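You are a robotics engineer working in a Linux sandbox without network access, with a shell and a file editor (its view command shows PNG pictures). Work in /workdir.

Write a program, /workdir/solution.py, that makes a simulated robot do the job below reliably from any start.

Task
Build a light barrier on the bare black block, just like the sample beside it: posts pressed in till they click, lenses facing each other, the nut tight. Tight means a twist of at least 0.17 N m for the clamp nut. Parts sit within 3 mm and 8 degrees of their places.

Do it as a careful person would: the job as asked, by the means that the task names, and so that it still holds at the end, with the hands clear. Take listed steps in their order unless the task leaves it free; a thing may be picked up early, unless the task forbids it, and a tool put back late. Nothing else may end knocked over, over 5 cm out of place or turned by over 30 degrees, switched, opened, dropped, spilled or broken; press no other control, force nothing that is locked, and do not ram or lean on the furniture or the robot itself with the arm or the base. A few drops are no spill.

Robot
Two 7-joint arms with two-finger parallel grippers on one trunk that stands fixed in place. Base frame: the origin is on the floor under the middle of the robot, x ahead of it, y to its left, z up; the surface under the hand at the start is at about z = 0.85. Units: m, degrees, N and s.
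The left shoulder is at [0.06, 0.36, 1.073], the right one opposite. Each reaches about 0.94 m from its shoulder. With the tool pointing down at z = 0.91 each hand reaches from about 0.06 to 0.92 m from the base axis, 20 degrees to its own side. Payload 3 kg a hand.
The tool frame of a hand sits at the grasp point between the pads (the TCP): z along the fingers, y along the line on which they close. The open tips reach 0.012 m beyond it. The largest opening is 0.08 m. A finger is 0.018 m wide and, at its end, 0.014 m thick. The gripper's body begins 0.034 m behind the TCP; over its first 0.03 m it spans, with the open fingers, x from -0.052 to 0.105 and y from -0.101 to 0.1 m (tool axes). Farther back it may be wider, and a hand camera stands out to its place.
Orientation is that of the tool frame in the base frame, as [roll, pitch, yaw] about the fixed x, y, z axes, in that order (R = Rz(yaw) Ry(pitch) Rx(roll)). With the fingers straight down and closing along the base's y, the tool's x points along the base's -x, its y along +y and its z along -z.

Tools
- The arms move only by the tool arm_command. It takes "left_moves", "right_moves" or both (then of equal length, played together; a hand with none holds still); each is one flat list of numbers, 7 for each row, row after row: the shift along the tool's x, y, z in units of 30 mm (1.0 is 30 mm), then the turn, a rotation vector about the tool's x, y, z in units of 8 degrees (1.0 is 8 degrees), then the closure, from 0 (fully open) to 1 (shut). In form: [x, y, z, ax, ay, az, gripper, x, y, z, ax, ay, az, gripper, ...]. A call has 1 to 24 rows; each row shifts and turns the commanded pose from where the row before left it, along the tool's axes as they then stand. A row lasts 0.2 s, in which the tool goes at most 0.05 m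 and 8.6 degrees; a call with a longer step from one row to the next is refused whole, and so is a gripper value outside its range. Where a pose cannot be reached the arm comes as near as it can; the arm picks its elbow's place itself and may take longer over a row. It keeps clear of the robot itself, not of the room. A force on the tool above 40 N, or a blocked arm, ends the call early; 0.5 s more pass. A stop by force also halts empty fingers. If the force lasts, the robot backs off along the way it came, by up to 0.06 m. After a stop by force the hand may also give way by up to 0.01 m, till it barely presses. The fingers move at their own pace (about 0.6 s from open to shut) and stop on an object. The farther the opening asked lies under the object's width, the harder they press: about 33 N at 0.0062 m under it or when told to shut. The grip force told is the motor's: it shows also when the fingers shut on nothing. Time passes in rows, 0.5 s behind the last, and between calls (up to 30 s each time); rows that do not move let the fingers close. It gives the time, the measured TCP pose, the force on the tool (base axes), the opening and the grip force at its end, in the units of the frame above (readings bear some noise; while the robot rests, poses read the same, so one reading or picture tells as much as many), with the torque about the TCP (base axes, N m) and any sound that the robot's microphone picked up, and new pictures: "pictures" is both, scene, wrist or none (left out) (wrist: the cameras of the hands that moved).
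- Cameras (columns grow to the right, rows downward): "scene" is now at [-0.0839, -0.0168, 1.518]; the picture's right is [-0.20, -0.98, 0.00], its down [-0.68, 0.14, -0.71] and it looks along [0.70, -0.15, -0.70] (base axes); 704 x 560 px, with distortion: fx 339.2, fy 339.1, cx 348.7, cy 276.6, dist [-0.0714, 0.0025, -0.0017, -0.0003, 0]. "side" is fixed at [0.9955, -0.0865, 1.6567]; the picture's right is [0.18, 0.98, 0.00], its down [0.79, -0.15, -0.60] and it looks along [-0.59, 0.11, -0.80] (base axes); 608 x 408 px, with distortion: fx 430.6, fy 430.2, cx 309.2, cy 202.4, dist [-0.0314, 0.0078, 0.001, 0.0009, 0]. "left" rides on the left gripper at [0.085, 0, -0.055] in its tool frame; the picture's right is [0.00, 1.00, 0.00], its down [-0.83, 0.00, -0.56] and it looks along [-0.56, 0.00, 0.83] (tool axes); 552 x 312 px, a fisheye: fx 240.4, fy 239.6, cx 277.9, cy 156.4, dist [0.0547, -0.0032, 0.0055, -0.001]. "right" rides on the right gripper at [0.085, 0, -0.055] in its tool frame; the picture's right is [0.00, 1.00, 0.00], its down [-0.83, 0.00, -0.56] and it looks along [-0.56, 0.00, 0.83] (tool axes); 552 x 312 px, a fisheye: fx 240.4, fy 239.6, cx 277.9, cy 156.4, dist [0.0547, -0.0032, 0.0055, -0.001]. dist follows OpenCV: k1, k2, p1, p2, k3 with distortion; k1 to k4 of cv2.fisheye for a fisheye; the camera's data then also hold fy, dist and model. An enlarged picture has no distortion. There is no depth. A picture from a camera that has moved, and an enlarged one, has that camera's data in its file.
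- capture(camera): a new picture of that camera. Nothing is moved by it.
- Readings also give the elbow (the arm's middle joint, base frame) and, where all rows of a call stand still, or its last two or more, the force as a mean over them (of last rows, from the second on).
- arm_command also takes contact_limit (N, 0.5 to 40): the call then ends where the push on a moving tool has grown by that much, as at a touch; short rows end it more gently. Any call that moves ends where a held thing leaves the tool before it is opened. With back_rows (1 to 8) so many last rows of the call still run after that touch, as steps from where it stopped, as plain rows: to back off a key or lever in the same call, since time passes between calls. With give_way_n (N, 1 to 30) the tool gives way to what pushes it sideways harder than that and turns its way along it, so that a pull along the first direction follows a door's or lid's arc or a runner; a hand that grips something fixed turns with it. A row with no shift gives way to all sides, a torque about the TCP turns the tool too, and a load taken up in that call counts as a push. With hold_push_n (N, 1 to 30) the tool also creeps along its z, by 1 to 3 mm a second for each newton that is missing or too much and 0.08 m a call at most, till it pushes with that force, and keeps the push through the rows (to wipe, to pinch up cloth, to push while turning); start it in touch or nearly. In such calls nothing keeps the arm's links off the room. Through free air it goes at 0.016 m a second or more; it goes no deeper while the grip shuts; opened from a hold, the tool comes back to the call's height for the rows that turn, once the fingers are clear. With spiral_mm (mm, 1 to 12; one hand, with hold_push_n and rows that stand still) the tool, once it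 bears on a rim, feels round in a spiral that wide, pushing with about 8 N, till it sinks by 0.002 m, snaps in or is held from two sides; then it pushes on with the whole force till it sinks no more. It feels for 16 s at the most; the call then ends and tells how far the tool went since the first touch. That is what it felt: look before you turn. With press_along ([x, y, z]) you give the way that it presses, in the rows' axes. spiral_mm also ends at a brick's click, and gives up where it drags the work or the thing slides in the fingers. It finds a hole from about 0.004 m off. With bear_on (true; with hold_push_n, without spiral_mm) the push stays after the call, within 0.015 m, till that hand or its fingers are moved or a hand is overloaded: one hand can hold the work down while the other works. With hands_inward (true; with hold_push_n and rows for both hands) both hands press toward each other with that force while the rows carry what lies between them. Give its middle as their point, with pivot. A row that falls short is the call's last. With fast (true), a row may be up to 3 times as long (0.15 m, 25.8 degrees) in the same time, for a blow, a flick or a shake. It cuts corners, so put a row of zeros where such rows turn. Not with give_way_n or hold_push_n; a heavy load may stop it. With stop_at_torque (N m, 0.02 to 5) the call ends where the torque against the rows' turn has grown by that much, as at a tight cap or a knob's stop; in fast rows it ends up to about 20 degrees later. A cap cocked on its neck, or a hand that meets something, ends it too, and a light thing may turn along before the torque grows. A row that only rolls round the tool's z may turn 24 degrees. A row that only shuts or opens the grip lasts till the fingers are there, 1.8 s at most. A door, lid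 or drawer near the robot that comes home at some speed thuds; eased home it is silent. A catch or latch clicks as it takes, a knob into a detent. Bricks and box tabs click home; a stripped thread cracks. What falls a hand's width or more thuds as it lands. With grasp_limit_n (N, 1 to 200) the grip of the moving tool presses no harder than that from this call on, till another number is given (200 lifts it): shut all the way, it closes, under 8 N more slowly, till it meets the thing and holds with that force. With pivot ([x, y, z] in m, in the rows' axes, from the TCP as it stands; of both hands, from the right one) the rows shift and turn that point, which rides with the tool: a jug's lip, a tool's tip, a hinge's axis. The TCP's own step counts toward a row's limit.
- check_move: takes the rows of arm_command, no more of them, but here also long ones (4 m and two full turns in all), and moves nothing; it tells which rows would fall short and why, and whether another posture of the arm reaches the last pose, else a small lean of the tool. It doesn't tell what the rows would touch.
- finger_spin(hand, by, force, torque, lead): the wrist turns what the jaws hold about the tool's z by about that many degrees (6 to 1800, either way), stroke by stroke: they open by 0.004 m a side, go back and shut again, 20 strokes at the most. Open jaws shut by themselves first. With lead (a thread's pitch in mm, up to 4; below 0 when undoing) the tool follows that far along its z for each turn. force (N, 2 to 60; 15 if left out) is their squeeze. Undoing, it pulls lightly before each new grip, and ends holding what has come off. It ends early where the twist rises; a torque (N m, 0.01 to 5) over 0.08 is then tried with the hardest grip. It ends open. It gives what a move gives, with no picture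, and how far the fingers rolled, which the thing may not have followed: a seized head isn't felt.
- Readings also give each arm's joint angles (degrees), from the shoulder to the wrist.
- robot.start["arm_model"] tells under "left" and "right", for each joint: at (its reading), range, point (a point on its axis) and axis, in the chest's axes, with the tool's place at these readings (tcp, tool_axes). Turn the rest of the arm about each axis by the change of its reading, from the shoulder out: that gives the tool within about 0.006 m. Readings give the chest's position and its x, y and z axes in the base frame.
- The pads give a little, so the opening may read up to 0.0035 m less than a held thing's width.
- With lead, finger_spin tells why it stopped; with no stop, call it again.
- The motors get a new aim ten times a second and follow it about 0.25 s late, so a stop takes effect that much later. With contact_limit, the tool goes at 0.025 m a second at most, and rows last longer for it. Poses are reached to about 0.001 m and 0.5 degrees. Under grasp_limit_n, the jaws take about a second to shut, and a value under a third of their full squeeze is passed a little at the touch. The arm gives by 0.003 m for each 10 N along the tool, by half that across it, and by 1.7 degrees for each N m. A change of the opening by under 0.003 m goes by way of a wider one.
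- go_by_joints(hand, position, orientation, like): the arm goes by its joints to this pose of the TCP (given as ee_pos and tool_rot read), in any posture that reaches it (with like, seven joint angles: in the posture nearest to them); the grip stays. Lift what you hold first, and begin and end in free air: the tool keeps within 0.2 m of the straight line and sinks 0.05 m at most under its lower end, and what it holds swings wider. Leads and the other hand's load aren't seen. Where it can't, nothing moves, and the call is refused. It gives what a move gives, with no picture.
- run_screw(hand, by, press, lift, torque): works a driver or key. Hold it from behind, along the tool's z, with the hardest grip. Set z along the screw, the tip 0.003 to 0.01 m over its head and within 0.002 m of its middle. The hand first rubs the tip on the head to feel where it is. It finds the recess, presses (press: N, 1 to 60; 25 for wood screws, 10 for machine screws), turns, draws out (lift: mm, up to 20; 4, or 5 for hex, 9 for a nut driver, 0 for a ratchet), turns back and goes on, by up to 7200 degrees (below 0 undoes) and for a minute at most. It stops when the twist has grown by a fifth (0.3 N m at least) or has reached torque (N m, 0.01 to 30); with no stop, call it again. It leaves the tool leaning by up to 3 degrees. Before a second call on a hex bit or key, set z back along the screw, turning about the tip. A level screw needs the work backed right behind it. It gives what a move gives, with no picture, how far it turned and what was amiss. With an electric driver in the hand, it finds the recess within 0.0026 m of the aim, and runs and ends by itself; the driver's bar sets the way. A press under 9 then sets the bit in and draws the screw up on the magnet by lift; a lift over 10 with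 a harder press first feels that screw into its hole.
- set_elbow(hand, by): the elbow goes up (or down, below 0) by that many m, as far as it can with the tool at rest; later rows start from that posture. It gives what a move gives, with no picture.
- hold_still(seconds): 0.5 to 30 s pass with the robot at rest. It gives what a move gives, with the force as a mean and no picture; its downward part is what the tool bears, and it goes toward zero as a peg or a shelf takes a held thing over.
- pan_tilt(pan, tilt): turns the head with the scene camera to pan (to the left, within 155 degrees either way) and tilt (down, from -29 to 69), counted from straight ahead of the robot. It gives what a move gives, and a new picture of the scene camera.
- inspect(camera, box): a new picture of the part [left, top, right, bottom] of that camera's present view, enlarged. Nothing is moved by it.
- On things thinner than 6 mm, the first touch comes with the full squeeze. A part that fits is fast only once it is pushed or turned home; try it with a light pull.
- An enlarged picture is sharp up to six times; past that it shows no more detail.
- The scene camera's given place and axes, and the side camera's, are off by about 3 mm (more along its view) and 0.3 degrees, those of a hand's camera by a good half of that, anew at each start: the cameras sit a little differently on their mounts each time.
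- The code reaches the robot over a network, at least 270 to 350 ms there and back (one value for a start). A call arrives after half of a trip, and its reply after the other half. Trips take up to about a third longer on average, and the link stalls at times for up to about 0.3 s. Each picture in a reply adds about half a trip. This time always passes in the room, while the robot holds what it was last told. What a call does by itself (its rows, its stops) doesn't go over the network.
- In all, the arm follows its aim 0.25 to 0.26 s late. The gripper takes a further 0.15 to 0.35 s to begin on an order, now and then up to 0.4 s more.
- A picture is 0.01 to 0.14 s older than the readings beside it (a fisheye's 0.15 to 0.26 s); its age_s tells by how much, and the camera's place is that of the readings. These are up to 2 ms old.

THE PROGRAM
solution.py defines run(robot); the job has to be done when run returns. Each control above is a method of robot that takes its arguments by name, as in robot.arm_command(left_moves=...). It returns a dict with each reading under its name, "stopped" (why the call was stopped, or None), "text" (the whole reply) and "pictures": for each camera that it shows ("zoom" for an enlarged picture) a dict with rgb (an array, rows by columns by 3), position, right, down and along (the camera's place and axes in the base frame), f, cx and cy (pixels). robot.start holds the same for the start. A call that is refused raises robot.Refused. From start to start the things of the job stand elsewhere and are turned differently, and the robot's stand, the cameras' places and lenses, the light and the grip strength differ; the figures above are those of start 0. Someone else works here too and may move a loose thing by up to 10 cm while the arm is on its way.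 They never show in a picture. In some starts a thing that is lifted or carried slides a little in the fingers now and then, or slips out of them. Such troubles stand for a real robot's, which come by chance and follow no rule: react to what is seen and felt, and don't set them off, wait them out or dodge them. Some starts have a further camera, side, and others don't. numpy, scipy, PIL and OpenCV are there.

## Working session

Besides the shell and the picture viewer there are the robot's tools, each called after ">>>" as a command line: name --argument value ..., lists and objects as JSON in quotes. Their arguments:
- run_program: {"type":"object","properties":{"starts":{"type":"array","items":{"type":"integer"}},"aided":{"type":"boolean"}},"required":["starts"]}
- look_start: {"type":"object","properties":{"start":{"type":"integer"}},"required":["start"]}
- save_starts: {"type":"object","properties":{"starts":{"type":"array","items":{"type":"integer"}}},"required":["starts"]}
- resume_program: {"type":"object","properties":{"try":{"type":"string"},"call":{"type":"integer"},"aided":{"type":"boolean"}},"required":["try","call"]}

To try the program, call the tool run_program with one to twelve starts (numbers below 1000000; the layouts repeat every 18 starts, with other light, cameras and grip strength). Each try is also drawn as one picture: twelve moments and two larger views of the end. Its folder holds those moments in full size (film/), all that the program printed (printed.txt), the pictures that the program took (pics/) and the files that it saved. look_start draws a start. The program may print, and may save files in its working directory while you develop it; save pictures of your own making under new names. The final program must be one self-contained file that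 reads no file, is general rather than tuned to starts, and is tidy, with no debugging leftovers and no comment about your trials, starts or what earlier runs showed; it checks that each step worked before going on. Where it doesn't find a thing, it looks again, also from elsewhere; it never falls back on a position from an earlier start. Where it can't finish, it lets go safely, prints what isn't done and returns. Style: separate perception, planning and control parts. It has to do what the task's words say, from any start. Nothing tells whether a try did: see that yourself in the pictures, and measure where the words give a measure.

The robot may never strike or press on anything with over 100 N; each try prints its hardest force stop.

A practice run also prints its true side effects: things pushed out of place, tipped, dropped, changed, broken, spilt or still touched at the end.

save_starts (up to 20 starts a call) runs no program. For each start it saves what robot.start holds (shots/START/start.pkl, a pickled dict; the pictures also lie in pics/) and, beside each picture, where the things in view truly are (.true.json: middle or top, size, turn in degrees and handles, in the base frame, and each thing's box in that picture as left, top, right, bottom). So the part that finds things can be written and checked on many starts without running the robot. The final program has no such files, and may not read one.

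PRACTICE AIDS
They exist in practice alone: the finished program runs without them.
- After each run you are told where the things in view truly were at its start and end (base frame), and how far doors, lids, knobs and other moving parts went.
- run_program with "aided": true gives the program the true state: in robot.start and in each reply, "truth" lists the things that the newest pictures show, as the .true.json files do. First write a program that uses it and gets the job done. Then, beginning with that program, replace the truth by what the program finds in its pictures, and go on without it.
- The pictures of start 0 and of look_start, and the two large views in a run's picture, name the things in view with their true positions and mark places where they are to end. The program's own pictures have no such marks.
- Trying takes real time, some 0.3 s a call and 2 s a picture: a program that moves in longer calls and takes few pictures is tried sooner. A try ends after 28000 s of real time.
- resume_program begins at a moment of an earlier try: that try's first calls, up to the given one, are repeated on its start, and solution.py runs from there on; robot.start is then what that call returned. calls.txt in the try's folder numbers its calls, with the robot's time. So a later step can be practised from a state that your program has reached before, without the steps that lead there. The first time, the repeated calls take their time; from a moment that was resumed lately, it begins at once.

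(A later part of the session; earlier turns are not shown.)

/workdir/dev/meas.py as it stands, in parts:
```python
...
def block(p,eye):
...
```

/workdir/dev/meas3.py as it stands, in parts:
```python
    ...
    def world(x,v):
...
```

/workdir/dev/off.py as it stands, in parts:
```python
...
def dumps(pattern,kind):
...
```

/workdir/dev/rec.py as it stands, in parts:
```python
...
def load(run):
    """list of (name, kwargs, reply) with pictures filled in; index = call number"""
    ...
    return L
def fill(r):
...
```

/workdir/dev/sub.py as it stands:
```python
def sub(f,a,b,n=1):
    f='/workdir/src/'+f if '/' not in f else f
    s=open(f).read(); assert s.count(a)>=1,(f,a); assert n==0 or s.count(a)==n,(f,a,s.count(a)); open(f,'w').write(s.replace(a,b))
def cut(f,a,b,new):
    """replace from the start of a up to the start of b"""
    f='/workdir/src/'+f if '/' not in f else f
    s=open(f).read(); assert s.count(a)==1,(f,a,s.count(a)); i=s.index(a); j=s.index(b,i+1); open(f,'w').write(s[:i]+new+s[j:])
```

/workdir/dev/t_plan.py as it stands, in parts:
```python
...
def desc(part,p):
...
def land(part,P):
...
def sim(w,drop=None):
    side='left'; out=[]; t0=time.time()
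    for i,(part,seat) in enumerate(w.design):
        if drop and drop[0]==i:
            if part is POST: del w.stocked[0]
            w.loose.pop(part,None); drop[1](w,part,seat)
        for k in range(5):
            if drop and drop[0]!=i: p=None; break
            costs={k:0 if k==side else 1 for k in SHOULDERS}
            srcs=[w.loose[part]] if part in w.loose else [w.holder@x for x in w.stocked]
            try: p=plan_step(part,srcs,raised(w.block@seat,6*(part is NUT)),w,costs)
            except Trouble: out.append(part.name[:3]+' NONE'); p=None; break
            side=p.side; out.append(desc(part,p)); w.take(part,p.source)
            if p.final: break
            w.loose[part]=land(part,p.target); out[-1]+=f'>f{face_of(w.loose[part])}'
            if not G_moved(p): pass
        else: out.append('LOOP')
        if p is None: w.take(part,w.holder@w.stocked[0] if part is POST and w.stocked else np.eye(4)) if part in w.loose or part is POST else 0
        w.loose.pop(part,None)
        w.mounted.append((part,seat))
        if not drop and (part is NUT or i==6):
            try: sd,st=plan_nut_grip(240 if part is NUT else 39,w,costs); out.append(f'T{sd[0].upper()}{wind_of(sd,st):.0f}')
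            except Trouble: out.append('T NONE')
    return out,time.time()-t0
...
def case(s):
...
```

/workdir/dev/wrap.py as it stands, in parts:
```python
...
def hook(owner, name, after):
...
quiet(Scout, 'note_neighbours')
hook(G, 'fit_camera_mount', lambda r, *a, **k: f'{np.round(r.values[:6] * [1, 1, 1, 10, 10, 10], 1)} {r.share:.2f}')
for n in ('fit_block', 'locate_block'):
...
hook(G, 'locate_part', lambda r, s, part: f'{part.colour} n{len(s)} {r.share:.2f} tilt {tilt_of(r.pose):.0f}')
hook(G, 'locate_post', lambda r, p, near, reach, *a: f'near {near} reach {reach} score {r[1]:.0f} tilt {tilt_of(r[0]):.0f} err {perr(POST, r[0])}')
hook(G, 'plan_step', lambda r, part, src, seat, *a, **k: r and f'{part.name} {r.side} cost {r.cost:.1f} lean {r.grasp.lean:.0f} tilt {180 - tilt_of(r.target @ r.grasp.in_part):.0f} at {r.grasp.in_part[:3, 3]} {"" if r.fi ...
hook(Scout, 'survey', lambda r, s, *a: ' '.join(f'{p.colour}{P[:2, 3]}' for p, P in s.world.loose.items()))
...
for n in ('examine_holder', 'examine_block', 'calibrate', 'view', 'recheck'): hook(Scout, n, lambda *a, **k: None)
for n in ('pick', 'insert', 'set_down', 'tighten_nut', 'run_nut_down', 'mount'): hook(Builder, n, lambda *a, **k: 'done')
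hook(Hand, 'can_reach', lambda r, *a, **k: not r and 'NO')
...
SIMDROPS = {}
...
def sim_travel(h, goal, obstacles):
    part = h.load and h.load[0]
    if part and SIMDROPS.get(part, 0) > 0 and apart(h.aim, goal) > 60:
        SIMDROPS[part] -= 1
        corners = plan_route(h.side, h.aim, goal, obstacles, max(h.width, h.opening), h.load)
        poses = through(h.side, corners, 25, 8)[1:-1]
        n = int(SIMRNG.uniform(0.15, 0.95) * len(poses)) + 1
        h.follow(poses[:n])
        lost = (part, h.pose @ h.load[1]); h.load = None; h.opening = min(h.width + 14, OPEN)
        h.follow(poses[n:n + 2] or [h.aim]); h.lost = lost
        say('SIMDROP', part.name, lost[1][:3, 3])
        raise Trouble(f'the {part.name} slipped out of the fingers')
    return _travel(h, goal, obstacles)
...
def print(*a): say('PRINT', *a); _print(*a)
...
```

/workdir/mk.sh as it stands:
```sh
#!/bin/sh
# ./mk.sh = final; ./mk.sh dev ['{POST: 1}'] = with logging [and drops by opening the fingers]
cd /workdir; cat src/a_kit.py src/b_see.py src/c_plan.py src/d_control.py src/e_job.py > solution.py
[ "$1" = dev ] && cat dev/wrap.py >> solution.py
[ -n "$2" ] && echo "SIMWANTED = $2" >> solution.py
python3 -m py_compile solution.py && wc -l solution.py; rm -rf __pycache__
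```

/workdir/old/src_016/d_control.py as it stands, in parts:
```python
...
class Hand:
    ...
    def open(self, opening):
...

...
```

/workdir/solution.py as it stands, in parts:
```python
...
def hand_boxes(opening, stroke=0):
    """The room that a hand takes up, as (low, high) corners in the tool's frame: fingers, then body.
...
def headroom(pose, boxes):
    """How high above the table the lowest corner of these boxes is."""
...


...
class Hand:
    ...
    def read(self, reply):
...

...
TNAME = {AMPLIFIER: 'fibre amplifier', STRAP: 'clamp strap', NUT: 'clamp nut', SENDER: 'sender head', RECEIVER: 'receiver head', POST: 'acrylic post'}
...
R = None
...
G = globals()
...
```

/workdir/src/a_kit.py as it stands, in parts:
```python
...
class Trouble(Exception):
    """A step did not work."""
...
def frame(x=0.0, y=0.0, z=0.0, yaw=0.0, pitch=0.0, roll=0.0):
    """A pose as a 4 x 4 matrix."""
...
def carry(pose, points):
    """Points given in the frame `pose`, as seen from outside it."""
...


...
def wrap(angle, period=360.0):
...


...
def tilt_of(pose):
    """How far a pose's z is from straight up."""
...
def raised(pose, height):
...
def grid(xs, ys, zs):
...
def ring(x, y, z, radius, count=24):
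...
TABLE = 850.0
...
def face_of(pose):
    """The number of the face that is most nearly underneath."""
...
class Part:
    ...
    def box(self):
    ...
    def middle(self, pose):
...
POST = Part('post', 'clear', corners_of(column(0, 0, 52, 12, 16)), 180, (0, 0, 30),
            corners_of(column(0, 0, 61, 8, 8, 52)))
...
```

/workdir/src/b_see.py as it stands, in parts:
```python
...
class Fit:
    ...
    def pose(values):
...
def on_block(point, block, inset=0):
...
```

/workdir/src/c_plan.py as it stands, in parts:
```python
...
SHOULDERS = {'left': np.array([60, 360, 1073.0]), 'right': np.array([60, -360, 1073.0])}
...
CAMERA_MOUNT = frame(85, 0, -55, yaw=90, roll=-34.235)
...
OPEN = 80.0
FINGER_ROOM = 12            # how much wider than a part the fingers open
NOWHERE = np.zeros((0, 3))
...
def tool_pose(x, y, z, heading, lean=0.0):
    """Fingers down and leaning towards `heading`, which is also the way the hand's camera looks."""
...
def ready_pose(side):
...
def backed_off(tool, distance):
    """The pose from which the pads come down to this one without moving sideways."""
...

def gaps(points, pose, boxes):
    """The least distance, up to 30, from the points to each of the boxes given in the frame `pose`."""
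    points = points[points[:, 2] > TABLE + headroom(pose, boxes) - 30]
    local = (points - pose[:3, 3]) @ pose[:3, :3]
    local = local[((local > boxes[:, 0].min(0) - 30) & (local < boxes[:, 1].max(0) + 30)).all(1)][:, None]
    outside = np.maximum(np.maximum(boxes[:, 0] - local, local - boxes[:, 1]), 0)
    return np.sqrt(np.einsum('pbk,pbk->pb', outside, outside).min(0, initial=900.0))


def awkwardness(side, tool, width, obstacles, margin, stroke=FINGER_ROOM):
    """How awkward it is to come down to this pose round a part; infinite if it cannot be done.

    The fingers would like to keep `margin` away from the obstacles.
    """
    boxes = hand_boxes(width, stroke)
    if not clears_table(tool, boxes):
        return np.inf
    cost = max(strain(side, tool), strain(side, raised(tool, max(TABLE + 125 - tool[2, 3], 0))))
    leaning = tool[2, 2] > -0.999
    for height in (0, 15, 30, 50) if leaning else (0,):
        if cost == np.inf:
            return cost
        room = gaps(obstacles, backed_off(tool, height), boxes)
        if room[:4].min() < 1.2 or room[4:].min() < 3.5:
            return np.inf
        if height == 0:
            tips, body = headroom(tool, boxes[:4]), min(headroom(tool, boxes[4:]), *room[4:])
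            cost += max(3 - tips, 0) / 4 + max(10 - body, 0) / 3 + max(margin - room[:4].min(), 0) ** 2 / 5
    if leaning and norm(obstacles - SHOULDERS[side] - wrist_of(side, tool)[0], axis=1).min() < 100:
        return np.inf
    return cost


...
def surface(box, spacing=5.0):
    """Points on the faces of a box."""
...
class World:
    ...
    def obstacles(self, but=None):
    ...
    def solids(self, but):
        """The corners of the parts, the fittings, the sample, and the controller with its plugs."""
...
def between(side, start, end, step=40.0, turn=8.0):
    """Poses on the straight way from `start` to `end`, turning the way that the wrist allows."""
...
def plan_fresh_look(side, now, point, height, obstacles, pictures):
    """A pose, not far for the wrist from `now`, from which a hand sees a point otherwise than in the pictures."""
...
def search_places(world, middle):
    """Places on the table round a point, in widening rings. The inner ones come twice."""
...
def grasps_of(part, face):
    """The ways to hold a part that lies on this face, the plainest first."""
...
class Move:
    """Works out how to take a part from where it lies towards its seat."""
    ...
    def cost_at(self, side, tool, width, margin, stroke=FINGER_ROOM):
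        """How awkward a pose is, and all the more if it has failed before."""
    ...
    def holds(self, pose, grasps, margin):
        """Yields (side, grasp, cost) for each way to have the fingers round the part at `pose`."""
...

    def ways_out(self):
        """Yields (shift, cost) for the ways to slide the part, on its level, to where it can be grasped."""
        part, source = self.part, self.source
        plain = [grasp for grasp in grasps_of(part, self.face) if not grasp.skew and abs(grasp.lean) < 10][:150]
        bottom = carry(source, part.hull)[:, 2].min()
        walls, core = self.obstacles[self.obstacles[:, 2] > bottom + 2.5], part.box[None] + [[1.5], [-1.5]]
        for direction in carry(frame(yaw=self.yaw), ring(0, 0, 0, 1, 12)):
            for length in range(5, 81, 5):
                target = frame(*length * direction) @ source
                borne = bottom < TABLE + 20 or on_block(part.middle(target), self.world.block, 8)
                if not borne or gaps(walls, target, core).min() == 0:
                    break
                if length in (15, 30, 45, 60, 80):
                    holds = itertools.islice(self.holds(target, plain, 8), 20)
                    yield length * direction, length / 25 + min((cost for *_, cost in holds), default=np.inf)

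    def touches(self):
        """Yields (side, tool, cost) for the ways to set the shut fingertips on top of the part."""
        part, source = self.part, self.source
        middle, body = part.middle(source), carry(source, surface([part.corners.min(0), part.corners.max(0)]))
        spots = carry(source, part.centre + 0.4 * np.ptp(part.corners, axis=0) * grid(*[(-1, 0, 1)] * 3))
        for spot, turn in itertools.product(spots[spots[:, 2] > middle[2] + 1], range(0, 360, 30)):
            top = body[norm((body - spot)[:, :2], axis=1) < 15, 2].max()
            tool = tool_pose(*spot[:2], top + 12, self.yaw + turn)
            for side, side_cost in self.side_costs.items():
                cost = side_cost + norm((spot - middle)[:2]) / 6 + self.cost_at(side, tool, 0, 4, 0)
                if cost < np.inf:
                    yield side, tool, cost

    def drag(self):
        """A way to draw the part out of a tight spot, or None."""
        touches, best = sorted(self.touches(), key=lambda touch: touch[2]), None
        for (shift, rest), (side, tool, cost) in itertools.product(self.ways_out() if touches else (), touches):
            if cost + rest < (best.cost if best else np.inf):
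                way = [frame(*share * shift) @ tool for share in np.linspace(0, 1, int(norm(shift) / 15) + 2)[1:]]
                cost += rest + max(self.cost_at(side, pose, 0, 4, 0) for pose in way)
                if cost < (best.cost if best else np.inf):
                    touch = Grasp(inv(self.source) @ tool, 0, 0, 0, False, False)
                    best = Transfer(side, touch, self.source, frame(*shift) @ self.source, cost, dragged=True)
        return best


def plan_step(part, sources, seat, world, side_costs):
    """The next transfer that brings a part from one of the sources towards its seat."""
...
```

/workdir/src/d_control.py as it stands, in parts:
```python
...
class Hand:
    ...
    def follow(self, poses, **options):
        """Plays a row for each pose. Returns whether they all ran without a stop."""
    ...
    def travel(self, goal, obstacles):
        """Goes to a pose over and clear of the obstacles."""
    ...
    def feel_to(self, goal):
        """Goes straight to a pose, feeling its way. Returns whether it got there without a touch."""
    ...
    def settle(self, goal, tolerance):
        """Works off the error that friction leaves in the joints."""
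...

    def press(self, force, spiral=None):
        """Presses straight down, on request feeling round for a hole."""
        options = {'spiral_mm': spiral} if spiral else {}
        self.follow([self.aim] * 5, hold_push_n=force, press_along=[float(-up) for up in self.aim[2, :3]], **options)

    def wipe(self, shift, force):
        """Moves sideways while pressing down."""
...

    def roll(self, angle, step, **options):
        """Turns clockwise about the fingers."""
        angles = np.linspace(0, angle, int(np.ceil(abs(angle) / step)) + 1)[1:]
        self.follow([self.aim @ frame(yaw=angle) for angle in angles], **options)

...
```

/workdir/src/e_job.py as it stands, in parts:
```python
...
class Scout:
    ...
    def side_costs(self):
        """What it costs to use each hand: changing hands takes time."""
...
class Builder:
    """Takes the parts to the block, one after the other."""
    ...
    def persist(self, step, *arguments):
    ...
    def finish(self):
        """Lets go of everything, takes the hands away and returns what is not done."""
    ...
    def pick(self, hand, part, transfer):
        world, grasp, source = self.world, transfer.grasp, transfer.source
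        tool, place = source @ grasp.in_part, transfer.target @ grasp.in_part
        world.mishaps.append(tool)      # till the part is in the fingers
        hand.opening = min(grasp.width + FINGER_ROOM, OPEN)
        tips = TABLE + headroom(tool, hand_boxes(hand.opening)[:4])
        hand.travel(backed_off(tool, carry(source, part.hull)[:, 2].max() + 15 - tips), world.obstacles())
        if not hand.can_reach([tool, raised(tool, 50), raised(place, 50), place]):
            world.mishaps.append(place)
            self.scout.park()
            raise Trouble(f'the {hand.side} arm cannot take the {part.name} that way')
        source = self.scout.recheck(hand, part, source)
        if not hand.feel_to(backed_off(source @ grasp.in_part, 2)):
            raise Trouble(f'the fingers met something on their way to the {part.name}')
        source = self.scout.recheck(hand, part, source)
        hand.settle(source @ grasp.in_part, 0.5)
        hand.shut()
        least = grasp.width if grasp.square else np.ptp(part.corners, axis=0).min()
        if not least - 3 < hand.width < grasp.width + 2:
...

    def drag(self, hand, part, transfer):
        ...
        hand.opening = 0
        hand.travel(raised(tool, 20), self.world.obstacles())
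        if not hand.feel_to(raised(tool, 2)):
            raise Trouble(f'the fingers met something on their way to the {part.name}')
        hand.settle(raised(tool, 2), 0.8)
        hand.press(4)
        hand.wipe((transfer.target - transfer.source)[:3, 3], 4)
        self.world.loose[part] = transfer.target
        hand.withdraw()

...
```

```bash
cd /workdir/dev && uptime; SRC="../old/src_022/a_kit ../old/src_022/b_see ../old/src_022/c_plan" timeout 500 python3 t_plan.py | cut -c1-150 | sed -n '2p;5p;7p;8p;9p;11p;17p'
```

```text
 23:43:03 up  7:21,  0 users,  load average: 0.87, 0.85, 0.66
1 amp L4 | rap R5 | nut R3 | TR-110 | pos R2 | pos R2 | sen R2 | rec R9 X REL>f0 | rec R3 | TR80 22.5s
4 amp R12 l-22 | rap R7 | nut R3 | TR-110 | pos R2 | pos R2 | sen R3 | rec R4 | TR30 34.7s
6 amp L25 l15 X REL>f0 | amp R14 l-35 | rap R4 | nut R6 l8 | TR-120 | pos R3 | pos R2 | sen R4 | rec R7 l15 | TR-100 78.3s
7 amp L5 | rap L3 | nut L3 | TL100 | pos L2 | pos R5 l15 | sen R17 l-29 K REL>f0 | sen L4 | rec R6 REL>f0 | rec L4 | TR70 27.9s
8 amp L6 REL>f0 | amp L3 | rap L7 | nut L3 | TL100 | pos L2 | pos L1 | sen R5 REL>f0 | sen R3 | rec R9 l-22 | TR90 56.2s
10 amp L10 l-43 | rap L6 | nut L3 | TL130 | pos L2 | pos R2 | sen R4 | rec R3 | TR-10 15.6s
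16 amp L12 l-29 | rap L6 l8 | nut L3 | TL140 | pos L2 | pos R2 | sen R3 | rec R3 | TR-10 35.3s
```

```bash
cd /workdir/dev && cat > t_stuck.py <<'E'
from t_plan import *
def go(w,part,src,seat,costs):
    out=[]
    for k in range(5):
        t0=time.time()
        try: p=plan_step(part,[src],seat,w,costs)
        except Trouble: out.append('NONE'); break
        out.append(desc(part,p)+(f' DRAG{(p.target-p.source)[:2,3].round()}' if p.dragged else '')+' (%.0fs)'%(time.time()-t0)); costs={k:int(k!=p.side) for k in SHOULDERS}
        if p.final: break
        src=w.loose[part]=p.target if p.dragged else land(part,p.target); out[-1]+=f'>f{face_of(src)}'
    return out
for run,call in (('11',216),('13',240),('12',217),('12',242),('0',313),('0',337)):
    d=[d for d in dumps('022_start'+run,'plan') if d['call']==call][0]
    print(run,call,' | '.join(go(d['world'],POST,d['sources'][0],d['seat'],d['side_costs'])),flush=True)
E
(timeout 560 python3 t_stuck.py > /tmp/o1.txt 2>&1 &) ; sed -i 's/w.loose\[part\]=land(part,p.target); out\[-1\]+=f/w.loose[part]=p.target if p.dragged else land(part,p.target); out[-1]+="DRAG"*p.dragged+f/' t_plan.py; timeout 560 python3 t_plan.py - 6 17 24; sleep 20; cat /tmp/o1.txt
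```

```text
6 f2 gap2 rec NONE 21s
17 f1 gap2 pos L7 X RELDRAG>f1 | pos L13 REL>f1 | pos L11 l-43 t47 83s
24 f1 gap15 ON rec NONE 15s
11 216 pos R5 X REL DRAG[-13.  -7.] (16s)>f3 | pos R14 REL (14s)>f3 | pos R10 l-43 t47 (2s)
13 240 NONE
12 217 pos L14 REL (20s)>f2 | pos L11 l-43 t47 (27s)
```

```bash
cd /workdir/dev && cat /tmp/o1.txt | tail -3; cat > t_stuck2.py <<'E'
from t_plan import *
def draw(w,part,src,extra=()):
    c=part.middle(src); im=np.full((600,600,3),255,np.uint8); O=w.obstacles(but=src); O=O[np.argsort(O[:,2])]
    px=lambda p:(int(300-(p[1]-c[1])*2.2),int(300-(p[0]-c[0])*2.2))
    for p in O: cv2.circle(im,px(p),4,tuple(int(v) for v in cv2.applyColorMap(np.uint8([[np.clip((p[2]-TABLE)*2.4,0,255)]]),cv2.COLORMAP_JET)[0,0]),-1)
    cv2.polylines(im,[cv2.convexHull(np.int32([px(p) for p in carry(src,part.hull)]))],True,(255,0,255),2)
    return im
def cases():
    d=[d for d in dumps('022_start13','plan') if d['call']==240][0]
    yield '13',d['world'],POST,d['sources'][0],d['seat']
    for s in (6,24):
        w,i,drop,info=case(s)
        for part,seat in w.design[:i]:
            w.loose.pop(part,None); w.mounted.append((part,seat))
            if part is POST: del w.stocked[0]
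        part,seat=w.design[i]; w.loose.pop(part,None); drop(w,part,seat)
        yield s,w,part,w.loose[part],w.block@seat
if __name__=='__main__':
    ims=[]
    for name,w,part,src,seat in cases():
        m=Move(part,src,seat,w,{'left':0,'right':0}); T=list(m.touches()); W=list(m.ways_out())
        print(name,len(T),len(W),sum(c<np.inf for _,c in W)); ims.append(draw(w,part,src))
    cv2.imwrite('/workdir/pics/a.png',np.hstack(ims))
E
timeout 500 python3 t_stuck2.py
```

```text
13 240 NONE
12 217 pos L14 REL (20s)>f2 | pos L11 l-43 t47 (27s)
12 242 pos L12 l-43 t47 (36s)
13 0 27 5
6 0 11 0
24 0 9 0
```

View /workdir/pics/a.png

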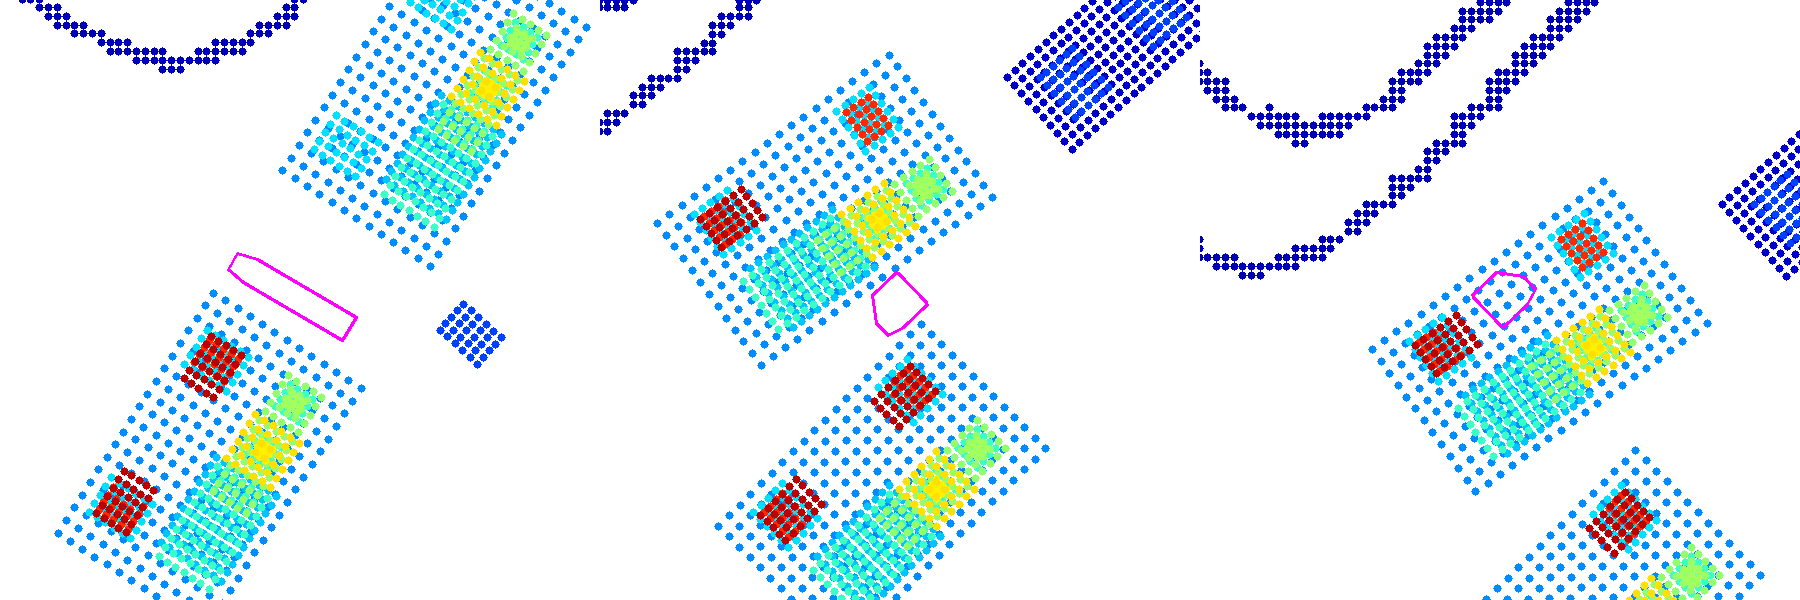

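```bash
cd /workdir/dev && cat /tmp/o1.txt | tail -2; cat > /tmp/e3.py <<'E'
from sub import *
cut('c_plan.py','    def ways_out(self):','    def drag(self):','''    def ways_out(self):
        """Yields (shift, cost) for the ways to slide the part, on its level, to where it can be grasped."""
        part, source = self.part, self.source
        grasps = [grasp for grasp in grasps_of(part, self.face) if not grasp.skew]
        grasps = grasps[::len(grasps) // 120 + 1]
        bottom = carry(source, part.hull)[:, 2].min()
        walls, core = self.obstacles[self.obstacles[:, 2] > bottom + 2.5], part.box[None] + [[1.5], [-1.5]]
        for direction in carry(frame(yaw=self.yaw), ring(0, 0, 0, 1, 16)):
            for length in range(4, 81, 4):
                target = frame(*length * direction) @ source
                borne = bottom < TABLE + 20 or on_block(part.middle(target), self.world.block, 8)
                if not borne or gaps(walls, target, core).min() == 0:
                    break
                if length in (8, 16, 28, 44, 60, 80):
                    costs = [cost for *_, cost in itertools.islice(self.holds(target, grasps, 8), 8)]
                    if costs:
                        yield length * direction, length / 25 + min(costs)

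    def touches(self):
        """Yields (side, tool, cost) for the ways to set the shut fingertips on top of the part."""
        part, source = self.part, self.source
        middle, body = part.middle(source), carry(source, surface([part.corners.min(0), part.corners.max(0)]))
        spots = carry(source, part.centre + 0.35 * np.ptp(part.corners, axis=0) * grid(*[(-1, 0, 1)] * 3))
        leans = [(0, 0), *itertools.product((12, 24, 36), range(0, 360, 45))]
        for spot, turn, (lean, way) in itertools.product(spots[spots[:, 2] > middle[2] + 1], range(0, 360, 30), leans):
            top = body[norm((body - spot)[:, :2], axis=1) < (6 if lean else 15), 2].max()
            tool = tool_pose(*spot[:2], top, self.yaw + turn + way, lean) @ frame(yaw=way)
            tool = tool @ frame(*np.sign(tool[2, :3].round(2)) * FINGERTIP)
            for side, side_cost in self.side_costs.items():
                cost = side_cost + norm((spot - middle)[:2]) / 6 + lean / 12 + self.cost_at(side, tool, 0, 4, 0)
                if cost < np.inf:
                    yield side, tool, cost

''')
sub('c_plan.py','''FINGER_ROOM = 12 ''','''FINGERTIP = np.array([9, 14, 12])   # its outer corner when the fingers are shut
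FINGER_ROOM = 12 ''')
sub('c_plan.py','''        for (shift, rest), (side, tool, cost) in itertools.product(self.ways_out() if touches else (), touches):
''','''        ways_out = sorted(self.ways_out() if touches else (), key=lambda way: way[1])
        for (shift, rest), (side, tool, cost) in itertools.product(ways_out, touches[:150]):
''')
sub('e_job.py','''        hand.travel(raised(tool, 20), self.world.obstacles())
        if not hand.feel_to(raised(tool, 2)):
            raise Trouble(f'the fingers met something on their way to the {part.name}')
        hand.settle(raised(tool, 2), 0.8)
        hand.press(4)
        hand.wipe((transfer.target - transfer.source)[:3, 3], 4)
''','''        hand.travel(backed_off(tool, 25), self.world.obstacles())
        if not hand.feel_to(backed_off(tool, 3)):
            raise Trouble(f'the fingers met something on their way to the {part.name}')
        hand.settle(backed_off(tool, 3), 0.8)
        hand.press(4)
        hand.press(4, shift=(transfer.target - transfer.source)[:3, 3])
''')
cut('d_control.py','    def press(self','    def roll(self','''    def press(self, force, spiral=None, shift=None):
        """Presses straight down, on request feeling round for a hole or moving sideways."""
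        options = {'spiral_mm': spiral} if spiral else {}
        poses = [self.aim] * 5 if shift is None else between(self.side, self.aim, frame(*shift) @ self.aim, 3.5)
        self.follow(poses, hold_push_n=force, press_along=[float(-up) for up in self.aim[2, :3]], **options)

''')
E
PYTHONPATH=. python3 /tmp/e3.py; cat > t_stuck3.py <<'E'
from t_stuck2 import *
for name,w,part,src,seat in cases():
    t0=time.time(); m=Move(part,src,seat,w,{'left':0,'right':0}); T=list(m.touches()); t1=time.time(); W=list(m.ways_out()); t2=time.time(); p=m.drag()
    print(name,len(T),len(W),p and (p.side,round(p.cost,1),(p.target-p.source)[:2,3].round(),round(180-tilt_of(p.source@p.grasp.in_part))),t1-t0,t2-t1,time.time()-t2,flush=True)
E
timeout 550 python3 t_stuck3.py
```

```text
0 313 pos R15 REL (14s)>f3 | pos L11 l22 t68 (22s)
0 337 pos R14 REL (19s)>f3 | pos L11 l22 t68 (2s)
13 21 14 ('left', np.float64(14.6), array([64., 49.]), 36) 19.159370183944702 38.15713405609131 63.8588228225708
6 0 1 None 24.53052592277527 20.976163387298584 27.03251075744629
24 4 0 None 20.32344675064087 20.71730637550354 37.52973914146423
```

```bash
cd /workdir/dev && cat > t_prof.py <<'E'
from t_stuck2 import *
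import cProfile,pstats
name,w,part,src,seat=next(cases())
m=Move(part,src,seat,w,{'left':0,'right':0}); print(len(m.obstacles))
cProfile.run('T=list(m.touches())','/tmp/prof'); pstats.Stats('/tmp/prof').sort_stats('tottime').print_stats(9)
E
timeout 550 python3 t_prof.py | tail -20 | cut -c1-150; nproc; uptime; env | grep -i thread
```

```text
9014
Tue Dec 22 00:05:44 2026    /tmp/prof

         961349 function calls in 20.854 seconds

   Ordered by: internal time
   List reduced from 101 to 9 due to restriction <9>

   ncalls  tottime  percall  cumtime  percall filename:lineno(function)
     3868   12.164    0.003   16.395    0.004 <string>:1064(gaps)
    56641    2.179    0.000    2.179    0.000 {method 'reduce' of 'numpy.ufunc' objects}
     3868    2.042    0.001    2.042    0.001 {built-in method numpy._core._multiarray_umath.c_einsum}
     9525    0.510    0.000    0.949    0.000 <string>:1011(wrist_of)
    16720    0.489    0.000    0.766    0.000 <string>:35(frame)
       22    0.360    0.016   20.853    0.948 <string>:1519(touches)
    14722    0.255    0.000    0.469    0.000 <string>:1055(headroom)
     7789    0.214    0.000    0.378    0.000 <string>:1021(bend_of)


2
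 00:05:44 up  7:44,  0 users,  load average: 0.34, 0.60, 0.80
```

```bash
cd /workdir/dev && cat > /tmp/e4.py <<'E'
from sub import *
cut('c_plan.py','def gaps(','def awkwardness','''def gaps(points, pose, boxes):
    """The least distance, up to 15, from the points to each of the boxes given in the frame `pose`."""
    local = np.float32(pose[:3, :3].T @ points.T - (pose[:3, 3] @ pose[:3, :3])[:, None])
    lows, highs = np.float32(boxes).transpose(1, 0, 2)[..., None]
    local = local[:, ((local > lows.min(0) - 15) & (local < highs.max(0) + 15)).all(0)]
    local = np.ascontiguousarray(local)
    outside = local - np.clip(local, lows, highs)
    return np.sqrt((outside * outside).sum(1).min(1, initial=15 ** 2))


''')
E
PYTHONPATH=. python3 /tmp/e4.py; timeout 550 python3 t_prof.py | tail -14 | cut -c1-150 | head -9; grep -n "gaps(" ../src/*.py | cut -c1-170
```

```text
   List reduced from 101 to 9 due to restriction <9>

   ncalls  tottime  percall  cumtime  percall filename:lineno(function)
     3868    1.842    0.000    2.992    0.001 <string>:1064(gaps)
    52773    0.527    0.000    0.527    0.000 {method 'reduce' of 'numpy.ufunc' objects}
     9525    0.482    0.000    0.904    0.000 <string>:1011(wrist_of)
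    16720    0.454    0.000    0.703    0.000 <string>:35(frame)
../src/c_plan.py:117:def gaps(points, pose, boxes):
../src/c_plan.py:140:        room = gaps(obstacles, backed_off(tool, height), boxes)
../src/c_plan.py:265:        return all(headroom(*shape) > 20 and gaps(obstacles, *shape).min() > 11 for shape in shapes)
../src/c_plan.py:289:        while gaps(obstacles, tool, boxes).min() < 12:
../src/c_plan.py:566:                if not borne or gaps(walls, target, core).min() == 0:
```

```bash
cd /workdir/dev && python3 rec.py 022_start0 55 64 | grep -v inspect | cut -c1-560; awk '{split($2,a,"#"); if (a[2]>=50 && a[2]<=70) print}' ../runs/022_start0/log.txt | cut -c1-190; echo; python3 rec.py 022_start13 55 58 | grep -v inspect | cut -c1-700
```

```text
55 14 {} 124.4 [0.3489, 0.0443, 0.924] [-179.9, -0.2, -22.7] [-0.7, 1.4, 0.6] 0.0381 [45.1, -5.9, 2.5, 150.5, 0.1, 35.3, -155.2] ["left joints allow a turn about the tool's z of: [50.0, -270.0]"]
57 23 {} 131.1 [0.3483, 0.0445, 0.8817] [180.0, 0.0, 160.3] [-0.4, -0.2, 0.2] 0.0298 [37.3, 0.5, 10.2, 151.2, -0.2, 28.3, 28.0] ["left joints allow a turn about the tool's z of: [230.0, -90.0]"]
 117.2 #51 insert done
 117.2 #52 fit_part yellow [ 0.  -0.   0.6  0.   0.   0. ] 0.80 err [ 0.3 -0.1  0.6] -1.1
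 117.2 #52 height_above yellow 0.6 err [ 0.3 -0.1  0. ] -1.1
 117.2 #52 mount done
 124.4 #56 locate_part green n2 0.99 tilt 179
 124.4 #56 examine_part green face 0 tilt 0 err [-0.3 -0.4  0.5] 0.1
 124.4 #56 plan_step clamp strap left cost 3.5 lean 0 tilt 0 at [ 0.   0.  13.5] 
 131.1 #59 fit_part green [ 0.6  0.1 -0.  -0.   0.   0. ] 1.00 err [ 0.2 -0.3  0.5] 0.1
 134.2 #60     {'contact_limit': 8} stopped in row 5 (left hand): the force on the tool passed its limit at 40 N (the readings are from after the stop); the commanded pose is now the mea []
 134.2 #60 TROUBLE pick the fingers met something on their way to the clamp strap
 134.2 #60 PRINT Trying again: the fingers met something on their way to the clamp strap.
 141.9 #64 locate_part green n2 0.98 tilt 1
 141.9 #64 examine_part green face 0 tilt 0 err [-0.2 -0.1  0.5] 0.1
 141.9 #64 plan_step clamp strap left cost 6.0 lean 0 tilt 0 at [15.   0.  13.5] 
 146.0 #67 fit_part green [ 0.1 -0.4  0.   0.  -0.  -0. ] 1.00 err [-0.1 -0.5  0.5] 0.1
 148.9 #69 fit_part green [ 0.4 -0.   0.  -0.  -0.  -0. ] 1.00 err [ 0.3 -0.5  0.5] 0.1

55 3 {} 121.4 [0.5225, 0.0858, 0.931] [179.8, -0.1, 151.3] [0.9, 0.0, 0.2] 0.0382 [31.1, 9.5, -0.4, 129.0, -0.2, 41.6, 2.2] ["left joints allow a turn about the tool's z of: [210.0, -120.0]"]
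57 8 {} 124.4 [0.3138, 0.089, 0.969] [179.8, 0.2, 90.5] [-0.2, 0.0, -0.1] 0.0382 [41.5, -22.2, 5.8, 158.5, 3.1, 43.4, -44.9] ["left joints allow a turn about the tool's z of: [210.0, -200.0]"]
58 1 {} 125.4 [0.3156, 0.0979, 0.969] [-180.0, 0.2, 89.7] [-0.3, 0.7, -0.3] 0.0382 [41.2, -23.1, 4.8, 159.3, 2.9, 43.6, -46.7] ["left joints allow a turn about the tool's z of: [210.0, -210.0]"]Traceback (most recent call last):
  File "/workdir/dev/rec.py", line 21, in <module>
    if s: print(i,len(kw[s+'_moves'])//7,{k:v for k,v in kw.items() if 'moves' not in k},r['t'],r[s+'_ee_pos'],r[s+'_tool_rot'],r[s+'_ft_force'],r[s+'_grip_width'],r[s+'_joint angles'],[l[:260] for l in r['text'].split('\n') if not l.startswith(('t:','left_','right_','chest','head pan'))])
                                                                                         ~^^^^^
KeyError: 't'
```

```bash
cd /workdir/dev && python3 - <<'E'
from rec import *
L=load('022_start0')
for i in (58,60,61):
    n,kw,r=L[i]; print(i,n,[k for k in r if k not in('text','truth')][:12]); print(np.round(np.reshape(kw.get('left_moves',[]),(-1,7))[:6],2) if i==60 else ''); print('\n'.join(l[:260] for l in r['text'].split('\n') if not l.startswith(('right','chest','head')))[:1300])
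E
python3 rec.py 022_start0 pic 3 59 62 67
```

```text
58 check_move ['stopped', 'every row is in reach', 'pictures']

every row is in reach
60 arm_command ['stopped', 't', 'left_ee_pos', 'left_tool_rot', 'left_ft_force', 'left_wrist_torque', 'left_grip_width', 'left_grasp_force', 'left_joint angles', 'left_elbow', 'right_ee_pos', 'right_tool_rot']
[[-0.    0.    0.14  0.   -0.    0.    0.62]
 [-0.    0.    0.14  0.   -0.    0.    0.62]
 [-0.    0.    0.14  0.   -0.    0.    0.62]
 [-0.    0.    0.14  0.   -0.    0.    0.62]
 [-0.    0.    0.14  0.   -0.    0.    0.62]]
t: 134.2
left_ee_pos: [0.3496, 0.0442, 0.8624]
left_tool_rot: [-180.0, -0.1, 160.0]
left_ft_force: [-0.1, 0.4, -0.3]
left_wrist_torque: [-0.01, 0.02, -0.01]
left_grip_width: 0.0298
left_grasp_force: 0.0
left_joint angles: [37.2, 3.9, 10.0, 151.2, -1.6, 25.1, 28.6]
left_elbow: [0.1306, 0.286, 1.3844]
left joints allow a turn about the tool's z of: [240.0, -90.0]
stops so far: 1, the hardest at 40 N
stopped in row 5 (left hand): the force on the tool passed its limit at 40 N (the readings are from after the stop); the commanded pose is now the measured one
61 arm_command ['stopped', 't', 'left_ee_pos', 'left_tool_rot', 'left_ft_force', 'left_wrist_torque', 'left_grip_width', 'left_grasp_force', 'left_joint angles', 'left_elbow', 'right_ee_pos', 'right_tool_rot']

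t: 137.6
left_ee_pos: [0.3509, 0.0438, 0.97]
left_tool_rot: [179.9, -0.1, 87.6]
left_ft_force: [-0.2, -0.7, -0.2]
left_wrist_torque: [-0.05, -0.01, 0.0]
left_grip_width: 0.0298
left_grasp_force: 0.0
left_joint angles: [41.1, -11.6, 6.4, 148.1, 1.7, 43.4, -46.3]
left_elbow: [0.068, 0.3401, 1.3994]
left joints allow a turn about the tool's z of: [170.0, -170.0]
stops so far: 1, the hardest at 40 N
```

```bash
cd /workdir/dev && cat > /tmp/e5.py <<'E'
from sub import *
sub('e_job.py','''        tips = TABLE + headroom(tool, hand_boxes(hand.opening)[:4])
        hand.travel(backed_off(tool, carry(source, part.hull)[:, 2].max() + 15 - tips), world.obstacles())''','''        tips = headroom(tool, hand_boxes(hand.opening)[:4])
        hand.travel(backed_off(tool, carry(source, part.hull)[:, 2].max() - TABLE + 15 - tips), world.obstacles())''')
sub('e_job.py','hand.feel_to(backed_off(source @ grasp.in_part, 2))','hand.feel_to(backed_off(source @ grasp.in_part, max(6 - tips, 2)))')
E
PYTHONPATH=. python3 /tmp/e5.py
cat > state.py <<'E'
"""state.py RUN_startS:CALL[:posts_only] ...: builds a dev solution.py that goes on from these moments (for resume_program)"""
import sys,pickle,os,copy,types,base64,zlib,subprocess,numpy as np
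from rec import load,fill
class End(BaseException): pass
def grab(run,upto):
    f=f'/tmp/state_{run}_{upto}.pkl'
    if os.path.exists(f): return pickle.load(open(f,'rb'))
    L=load(run); m=types.ModuleType('sol'); sys.modules['sol']=m; G=m.__dict__
    exec(open(f'/workdir/runs/{run}/solution.py').read(),G); G['REPLAY']=True
    class Fake:
        class Refused(Exception): pass
        def __init__(s): s.start=fill(L[0][2]); s.i=0
        def __getattr__(s,name):
            def g(**kw):
                s.i+=1
                if s.i>upto: raise End
                assert L[s.i][0]==name,s.i
                return fill(copy.deepcopy(L[s.i][2]))
            return g
    S=[]; _i=G['Scout'].__init__
    def init(s,*a): _i(s,*a); S.append(s)
    G['Scout'].__init__=init
    try: G['run'](Fake())
    except End: pass
    s=S[0]; w=s.world
    i=upto
    while 't' not in L[i][2]: i-=1
    st=dict(t=L[i][2]['t'],world=dict(block=w.block,sample=w.sample,holder=w.holder,design=[(p.name,x) for p,x in w.design],mounted=len(w.mounted),loose={p.name:x for p,x in w.loose.items()},stocked=list(w.stocked),clutter=np.float32(w.clutter),bare_table=np.float32(w.bare_table)),
        cams={c.name:(c.whites,c.shift,c.correction) for c in s.fixed_cameras+[h.camera for h in s.hands.values()]},hands={k:(h.aim,h.opening) for k,h in s.hands.items()},busy=s.busy,calibrated=s.calibrated,block0=w.block)
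    pickle.dump(st,open(f,'wb')); return st
states=[]
for a in sys.argv[1:]:
    run,call,*n=a.split(':'); st=grab(run,int(call)); st['count']=int(n[0]) if n else 99; states.append(st); print(run,call,st['t'],st['world']['mounted'],list(st['world']['loose']))
subprocess.run(['/workdir/mk.sh','dev'])
open('/workdir/solution.py','a').write(f'''
import base64, zlib
STATES = pickle.loads(zlib.decompress(base64.b64decode({base64.b64encode(zlib.compress(pickle.dumps(states)))!r})))
def _run(R):
    start = dict(R.hold_still(seconds=0.5))
    st = min(STATES, key=lambda s: sum(norm(s['hands'][k][0][:3, 3] - 1000 * np.array(start[k + '_ee_pos'])) for k in SHOULDERS))
    start['pictures'] = {{n: R.capture(camera=n)['pictures'][n] for n in st['cams']}}
    R.start = start
    b = Builder(R); s = b.scout; w = b.world; P = {{p.name: p for p in TNAME}}; d = st['world']
    w.block, w.sample, w.holder, w.stocked, w.clutter, w.bare_table = d['block'], d['sample'], d['holder'], d['stocked'], np.float64(d['clutter']), np.float64(d['bare_table'])
    w.design = [(P[n], x) for n, x in d['design']]; w.mounted = w.design[:d['mounted']]; w.loose = {{P[n]: x for n, x in d['loose'].items()}}
    for c in s.fixed_cameras + [h.camera for h in b.hands.values()]: c.whites, c.shift, c.correction = st['cams'][c.name]
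    for k, h in b.hands.items(): h.aim, h.opening = st['hands'][k]
    s.busy, s.calibrated = st['busy'], st['calibrated']
    try:
        for part, seat in w.design[d['mounted']:][:st['count']]: b.persist(b.mount, part, seat)
        if st['count'] == 99: b.persist(b.tighten_nut)
    except (Trouble, Hopeless) as e: print('Giving up', e)
    print(b.finish())
''')
E
for s in 11 13 8 5 12; do grep -h -E "SIMDROP|examine_post" ../runs/022_start$s/log.txt | head -2 | cut -c1-80; done; (timeout 570 python3 state.py 022_start13:228 > /tmp/o1.txt 2>&1 &); timeout 570 python3 state.py 022_start11:203; cat /tmp/o1.txt
```

```text
 370.9 #202 SIMDROP post [558.5  52.2 901.2]
 407.5 #216 examine_post face 3 tilt 100 err [ 0.4  0.8 -0.6] 4.0 tilt 101
 425.4 #230 SIMDROP post [529.7 129.5 931.6]
 446.9 #240 examine_post face 2 tilt 90 err [0.2 0.1 0. ] -0.0 tilt 90
 414.3 #214 SIMDROP post [549.  189.5 931.3]
 433.2 #225 examine_post face 3 tilt 91 err [-33.3 150.5 -18.5] -80.5
 368.1 #188 SIMDROP post [528.2 195.4 930.4]
 440.2 #214 examine_post face 5 tilt 173 err [219.3 100.4  11.9] -84.1
 365.4 #204 SIMDROP post [557.9 153.2 932.7]
 400.2 #217 examine_post face 2 tilt 119 err [-0.8 -0.7  0.3] 0.6 tilt 119
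2435 solution.py
Trying again: the post slipped out of the fingers.
022_start11 203 373.6 3 ['sender head', 'receiver head', 'post']
```

```bash
cd /workdir/dev && sleep 5; cat /tmp/o1.txt; timeout 570 python3 state.py 022_start11:202:1 022_start13:230:1 022_start8:214:1 022_start5:188:1 022_start12:204:1 | grep start; sed -n '200,204p' ../runs/022_start11/calls.txt | cut -c1-150
```

```text
2435 solution.py
Trying again: the left hand did not get to where it should.
022_start13 228 420.3 3 ['sender head', 'receiver head']
022_start11 202 370.9 3 ['sender head', 'receiver head', 'post']
022_start13 230 425.4 3 ['sender head', 'receiver head', 'post']
022_start8 214 414.3 3 ['sender head', 'receiver head', 'post']
022_start5 188 368.1 3 ['sender head', 'receiver head', 'post']
022_start12 204 365.4 3 ['sender head', 'receiver head', 'post']
200 367.1 s arm_command
201 369.3 s arm_command
202 370.9 s arm_command
203 373.6 s arm_command
204 373.9 s inspect
```

>>> resume_program --try "022_start11" --call 202 --aided true

```text
start 11: the program crashed; ended at 408 s after 0 calls; force stops 0; side effects: none; picture: runs/023_start11/film.png
truly, at the start (base frame, m): barrier block middle [0.534, 0.114, 0.884], turned 139.0 degrees; sender head middle [0.601, 0.025, 0.86], turned 69.0 degrees; receiver head middle [0.504, -0.159, 0.86], turned -92.0 degrees; fibre amplifier middle [0.385, 0.073, 0.859], turned 153.0 degrees; clamp strap middle [0.282, 0.067, 0.854], turned -24.0 degrees; acrylic post middle [0.622, -0.063, 0.888], turned -50.0 degrees; acrylic post middle [0.653, -0.1, 0.888], turned -50.0 degrees; clamp nut middle [0.526, -0.041, 0.857], turned -52.0 degrees; controller power switch middle [0.664, 0.381, 0.973], turned to 18.0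 degrees (shut -18.0, open 18.0); zero button middle [0.732, 0.308, 0.959], slid to -0.0 (shut 0.0, open 0.003); bulb test button middle [0.778, 0.262, 0.959], slid to -0.0 (shut 0.0, open 0.003); gate cable plug middle [0.618, 0.314, 0.878], turned -45.0 degrees; seat cable plug middle [0.665, 0.266, 0.878], turned -45.0 degrees; holder cable plug middle [0.713, 0.218, 0.878], turned -45.0 degrees; sample barrier middle [0.42, 0.239, 0.9], turned -35.0 degrees; post holder middle [0.637, -0.081, 0.86], turned -50.0 degrees
truly, at the end (base frame, m): barrier block middle [0.535, 0.113, 0.884], turned 138.0 degrees; sender head middle [0.601, 0.025, 0.86], turned 69.0 degrees; receiver head middle [0.504, -0.159, 0.86], turned -92.0 degrees; fibre amplifier middle [0.565, 0.11, 0.887], turned 138.0 degrees; clamp strap middle [0.545, 0.173, 0.854], turned 133.0 degrees; acrylic post middle [0.622, -0.063, 0.888], turned -50.0 degrees; acrylic post middle [0.653, -0.1, 0.888], turned -50.0 degrees; clamp nut middle [0.526, -0.041, 0.857], turned -52.0 degrees; sample barrier middle [0.42, 0.239, 0.9], turned -35.0 degrees; post holder middle [0.637, -0.081, 0.86], turned -50.0 degrees; seat cable plug middle [0.665, 0.266, 0.878], turned -45.0 degrees; holder cable plug middle [0.713, 0.218, 0.878], turned -45.0 degrees; gate cable plug middle [0.618, 0.314, 0.878], turned -45.0 degrees; holder sensor cable middle [0.802, 0.025, 0.861]; zero button middle [0.732, 0.308, 0.959], slid to -0.0 (shut 0.0, open 0.003); bulb test button middle [0.778, 0.262, 0.959], slid to -0.0 (shut 0.0, open 0.003)
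truly, parts that move: controller power switch turns from -18 (shut) to 18 (open) degrees: 18 at the start, 18 to 18 on the way, 18 at the end; zero button slides from 0 (shut) to 3 (open) mm: -0 at the start, -0 to -0 on the way, -0 at the end; bulb test button slides from 0 (shut) to 3 (open) mm: -0 at the start, -0 to -0 on the way, -0 at the end
Traceback (most recent call last):
  File "solution.py", line 2429, in run
    sim_plan(robot); R = Rec(robot)
    ~~~~~~~~^^^^^^^
  File "solution.py", line 2421, in sim_plan
    SIMRNG = np.random.default_rng(int(robot.start['pictures']['scene']['rgb'].sum()) % 100000)
                                       ~~~~~~~~~~~~~~~~~~~~~~~^^^^^^^^^
KeyError: 'scene'
```

```bash
cd /workdir/dev && cat > /tmp/e6.py <<'E'
from sub import *
W='/workdir/dev/wrap.py'
sub(W,'SIMRNG.uniform(0.15, 0.95)','SIMRNG.uniform(0.0, 0.7)')
sub(W,"""{"" if r.final else "RELAY"}')""","""{"" if r.final else "DRAG " + str((r.target - r.source)[:2, 3]) + str(part.middle(r.source)) if r.dragged else "RELAY"}')""")
sub(W,"hook(G, 'fit_camera_mount'","""_plan_step = plan_step
def plan_step(part, sources, seat, world, side_costs):
    if SIMDROPS.get('drag', 0) > 0 and part is POST and POST in world.loose and tilt_of(sources[0]) > 60:
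        move = Move(part, sources[0], seat, world, side_costs); ways = list(move.ways_out())
        move.ways_out = lambda: [w for w in ways if norm(w[0]) > 25]
        drag = move.drag()
        if drag:
            SIMDROPS['drag'] -= 1
            return drag
    return _plan_step(part, sources, seat, world, side_costs)
hook(G, 'fit_camera_mount'""")
sub(W,"score {r[1]:.0f} tilt {tilt_of(r[0]):.0f} err","score {r[1]:.0f} tilt {tilt_of(r[0]):.0f} at {POST.middle(r[0])} err")
sub(W,"for n in ('pick', 'insert',","for n in ('drag', 'pick', 'insert',")
E
PYTHONPATH=. python3 /tmp/e6.py; cd ..; ./mk.sh dev "{POST: 1, 'drag': 1}"
cd dev; cat > t_view.py <<'E'
from t_stuck2 import *
for run,call in (('11',216),('13',240),('12',217),('0',313)):
    d=[d for d in dumps('022_start'+run,'plan') if d['call']==call][0]; w=d['world']; pt=POST.middle(d['sources'][0])
    for side in SHOULDERS:
      for near,h in ((np.append(pt[:2],875),110),(pt,85)):
        P=[]; now=ready_pose(side); out=[]; t0=time.time()
        for k in range(4):
            now=plan_fresh_look(side,now,near,h,w.obstacles(),P[-3:]); p=type('P',(),{})(); p.eye=(now@CAMERA_MOUNT)[:3,3]; P.append(p); s=p.eye-near
            out.append('%4.0f/%2.0f/%3.0f'%(np.degrees(np.arctan2(s[1],s[0])),np.degrees(np.arctan2(norm(s[:2]),s[2])),norm(s)))
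        print(run,side[0],*out,'%.1fs'%(time.time()-t0),len(search_places(w,near)))
print(len(w.solids(None)))
E
timeout 300 python3 t_view.py
```

```text
2446 solution.py
11 l  120/27/186   15/27/186 -135/27/186  173/33/197 1.0s 24
11 l  105/31/164 -165/31/164   15/31/164  -85/36/174 0.8s 24
11 r -120/27/186   -0/27/186  135/27/186 -170/32/195 0.7s 24
11 r  -90/31/164  180/31/164    0/31/164  115/33/166 0.9s 24
13 l  165/27/186   60/27/186  -30/27/186 -120/27/186 0.7s 21
13 l -165/26/192   75/30/171  -15/31/164  -84/36/173 1.6s 21
13 r  -90/27/186   15/27/186  165/27/186 -142/39/212 0.7s 21
13 r  -90/31/164   15/26/192  179/24/154  -45/31/164 1.0s 21
12 l  120/27/186   15/27/186 -135/27/186  172/44/229 0.8s 20
12 l  120/31/164   30/31/164 -150/31/164  -70/37/175 1.0s 20
12 r  -90/27/186   15/27/186  165/27/186 -144/39/212 0.6s 20
12 r  -90/31/164    0/31/164  180/31/164 -135/31/164 0.6s 20
0 l  105/27/186    0/27/186 -150/27/186  159/33/197 0.7s 22
0 l  105/31/164   15/31/164 -165/31/164  -88/39/179 0.7s 22
0 r -105/27/186   -0/27/186  150/27/186 -158/39/212 0.7s 22
0 r -105/31/164  -15/31/164  165/31/164   86/37/176 0.7s 22
32
```

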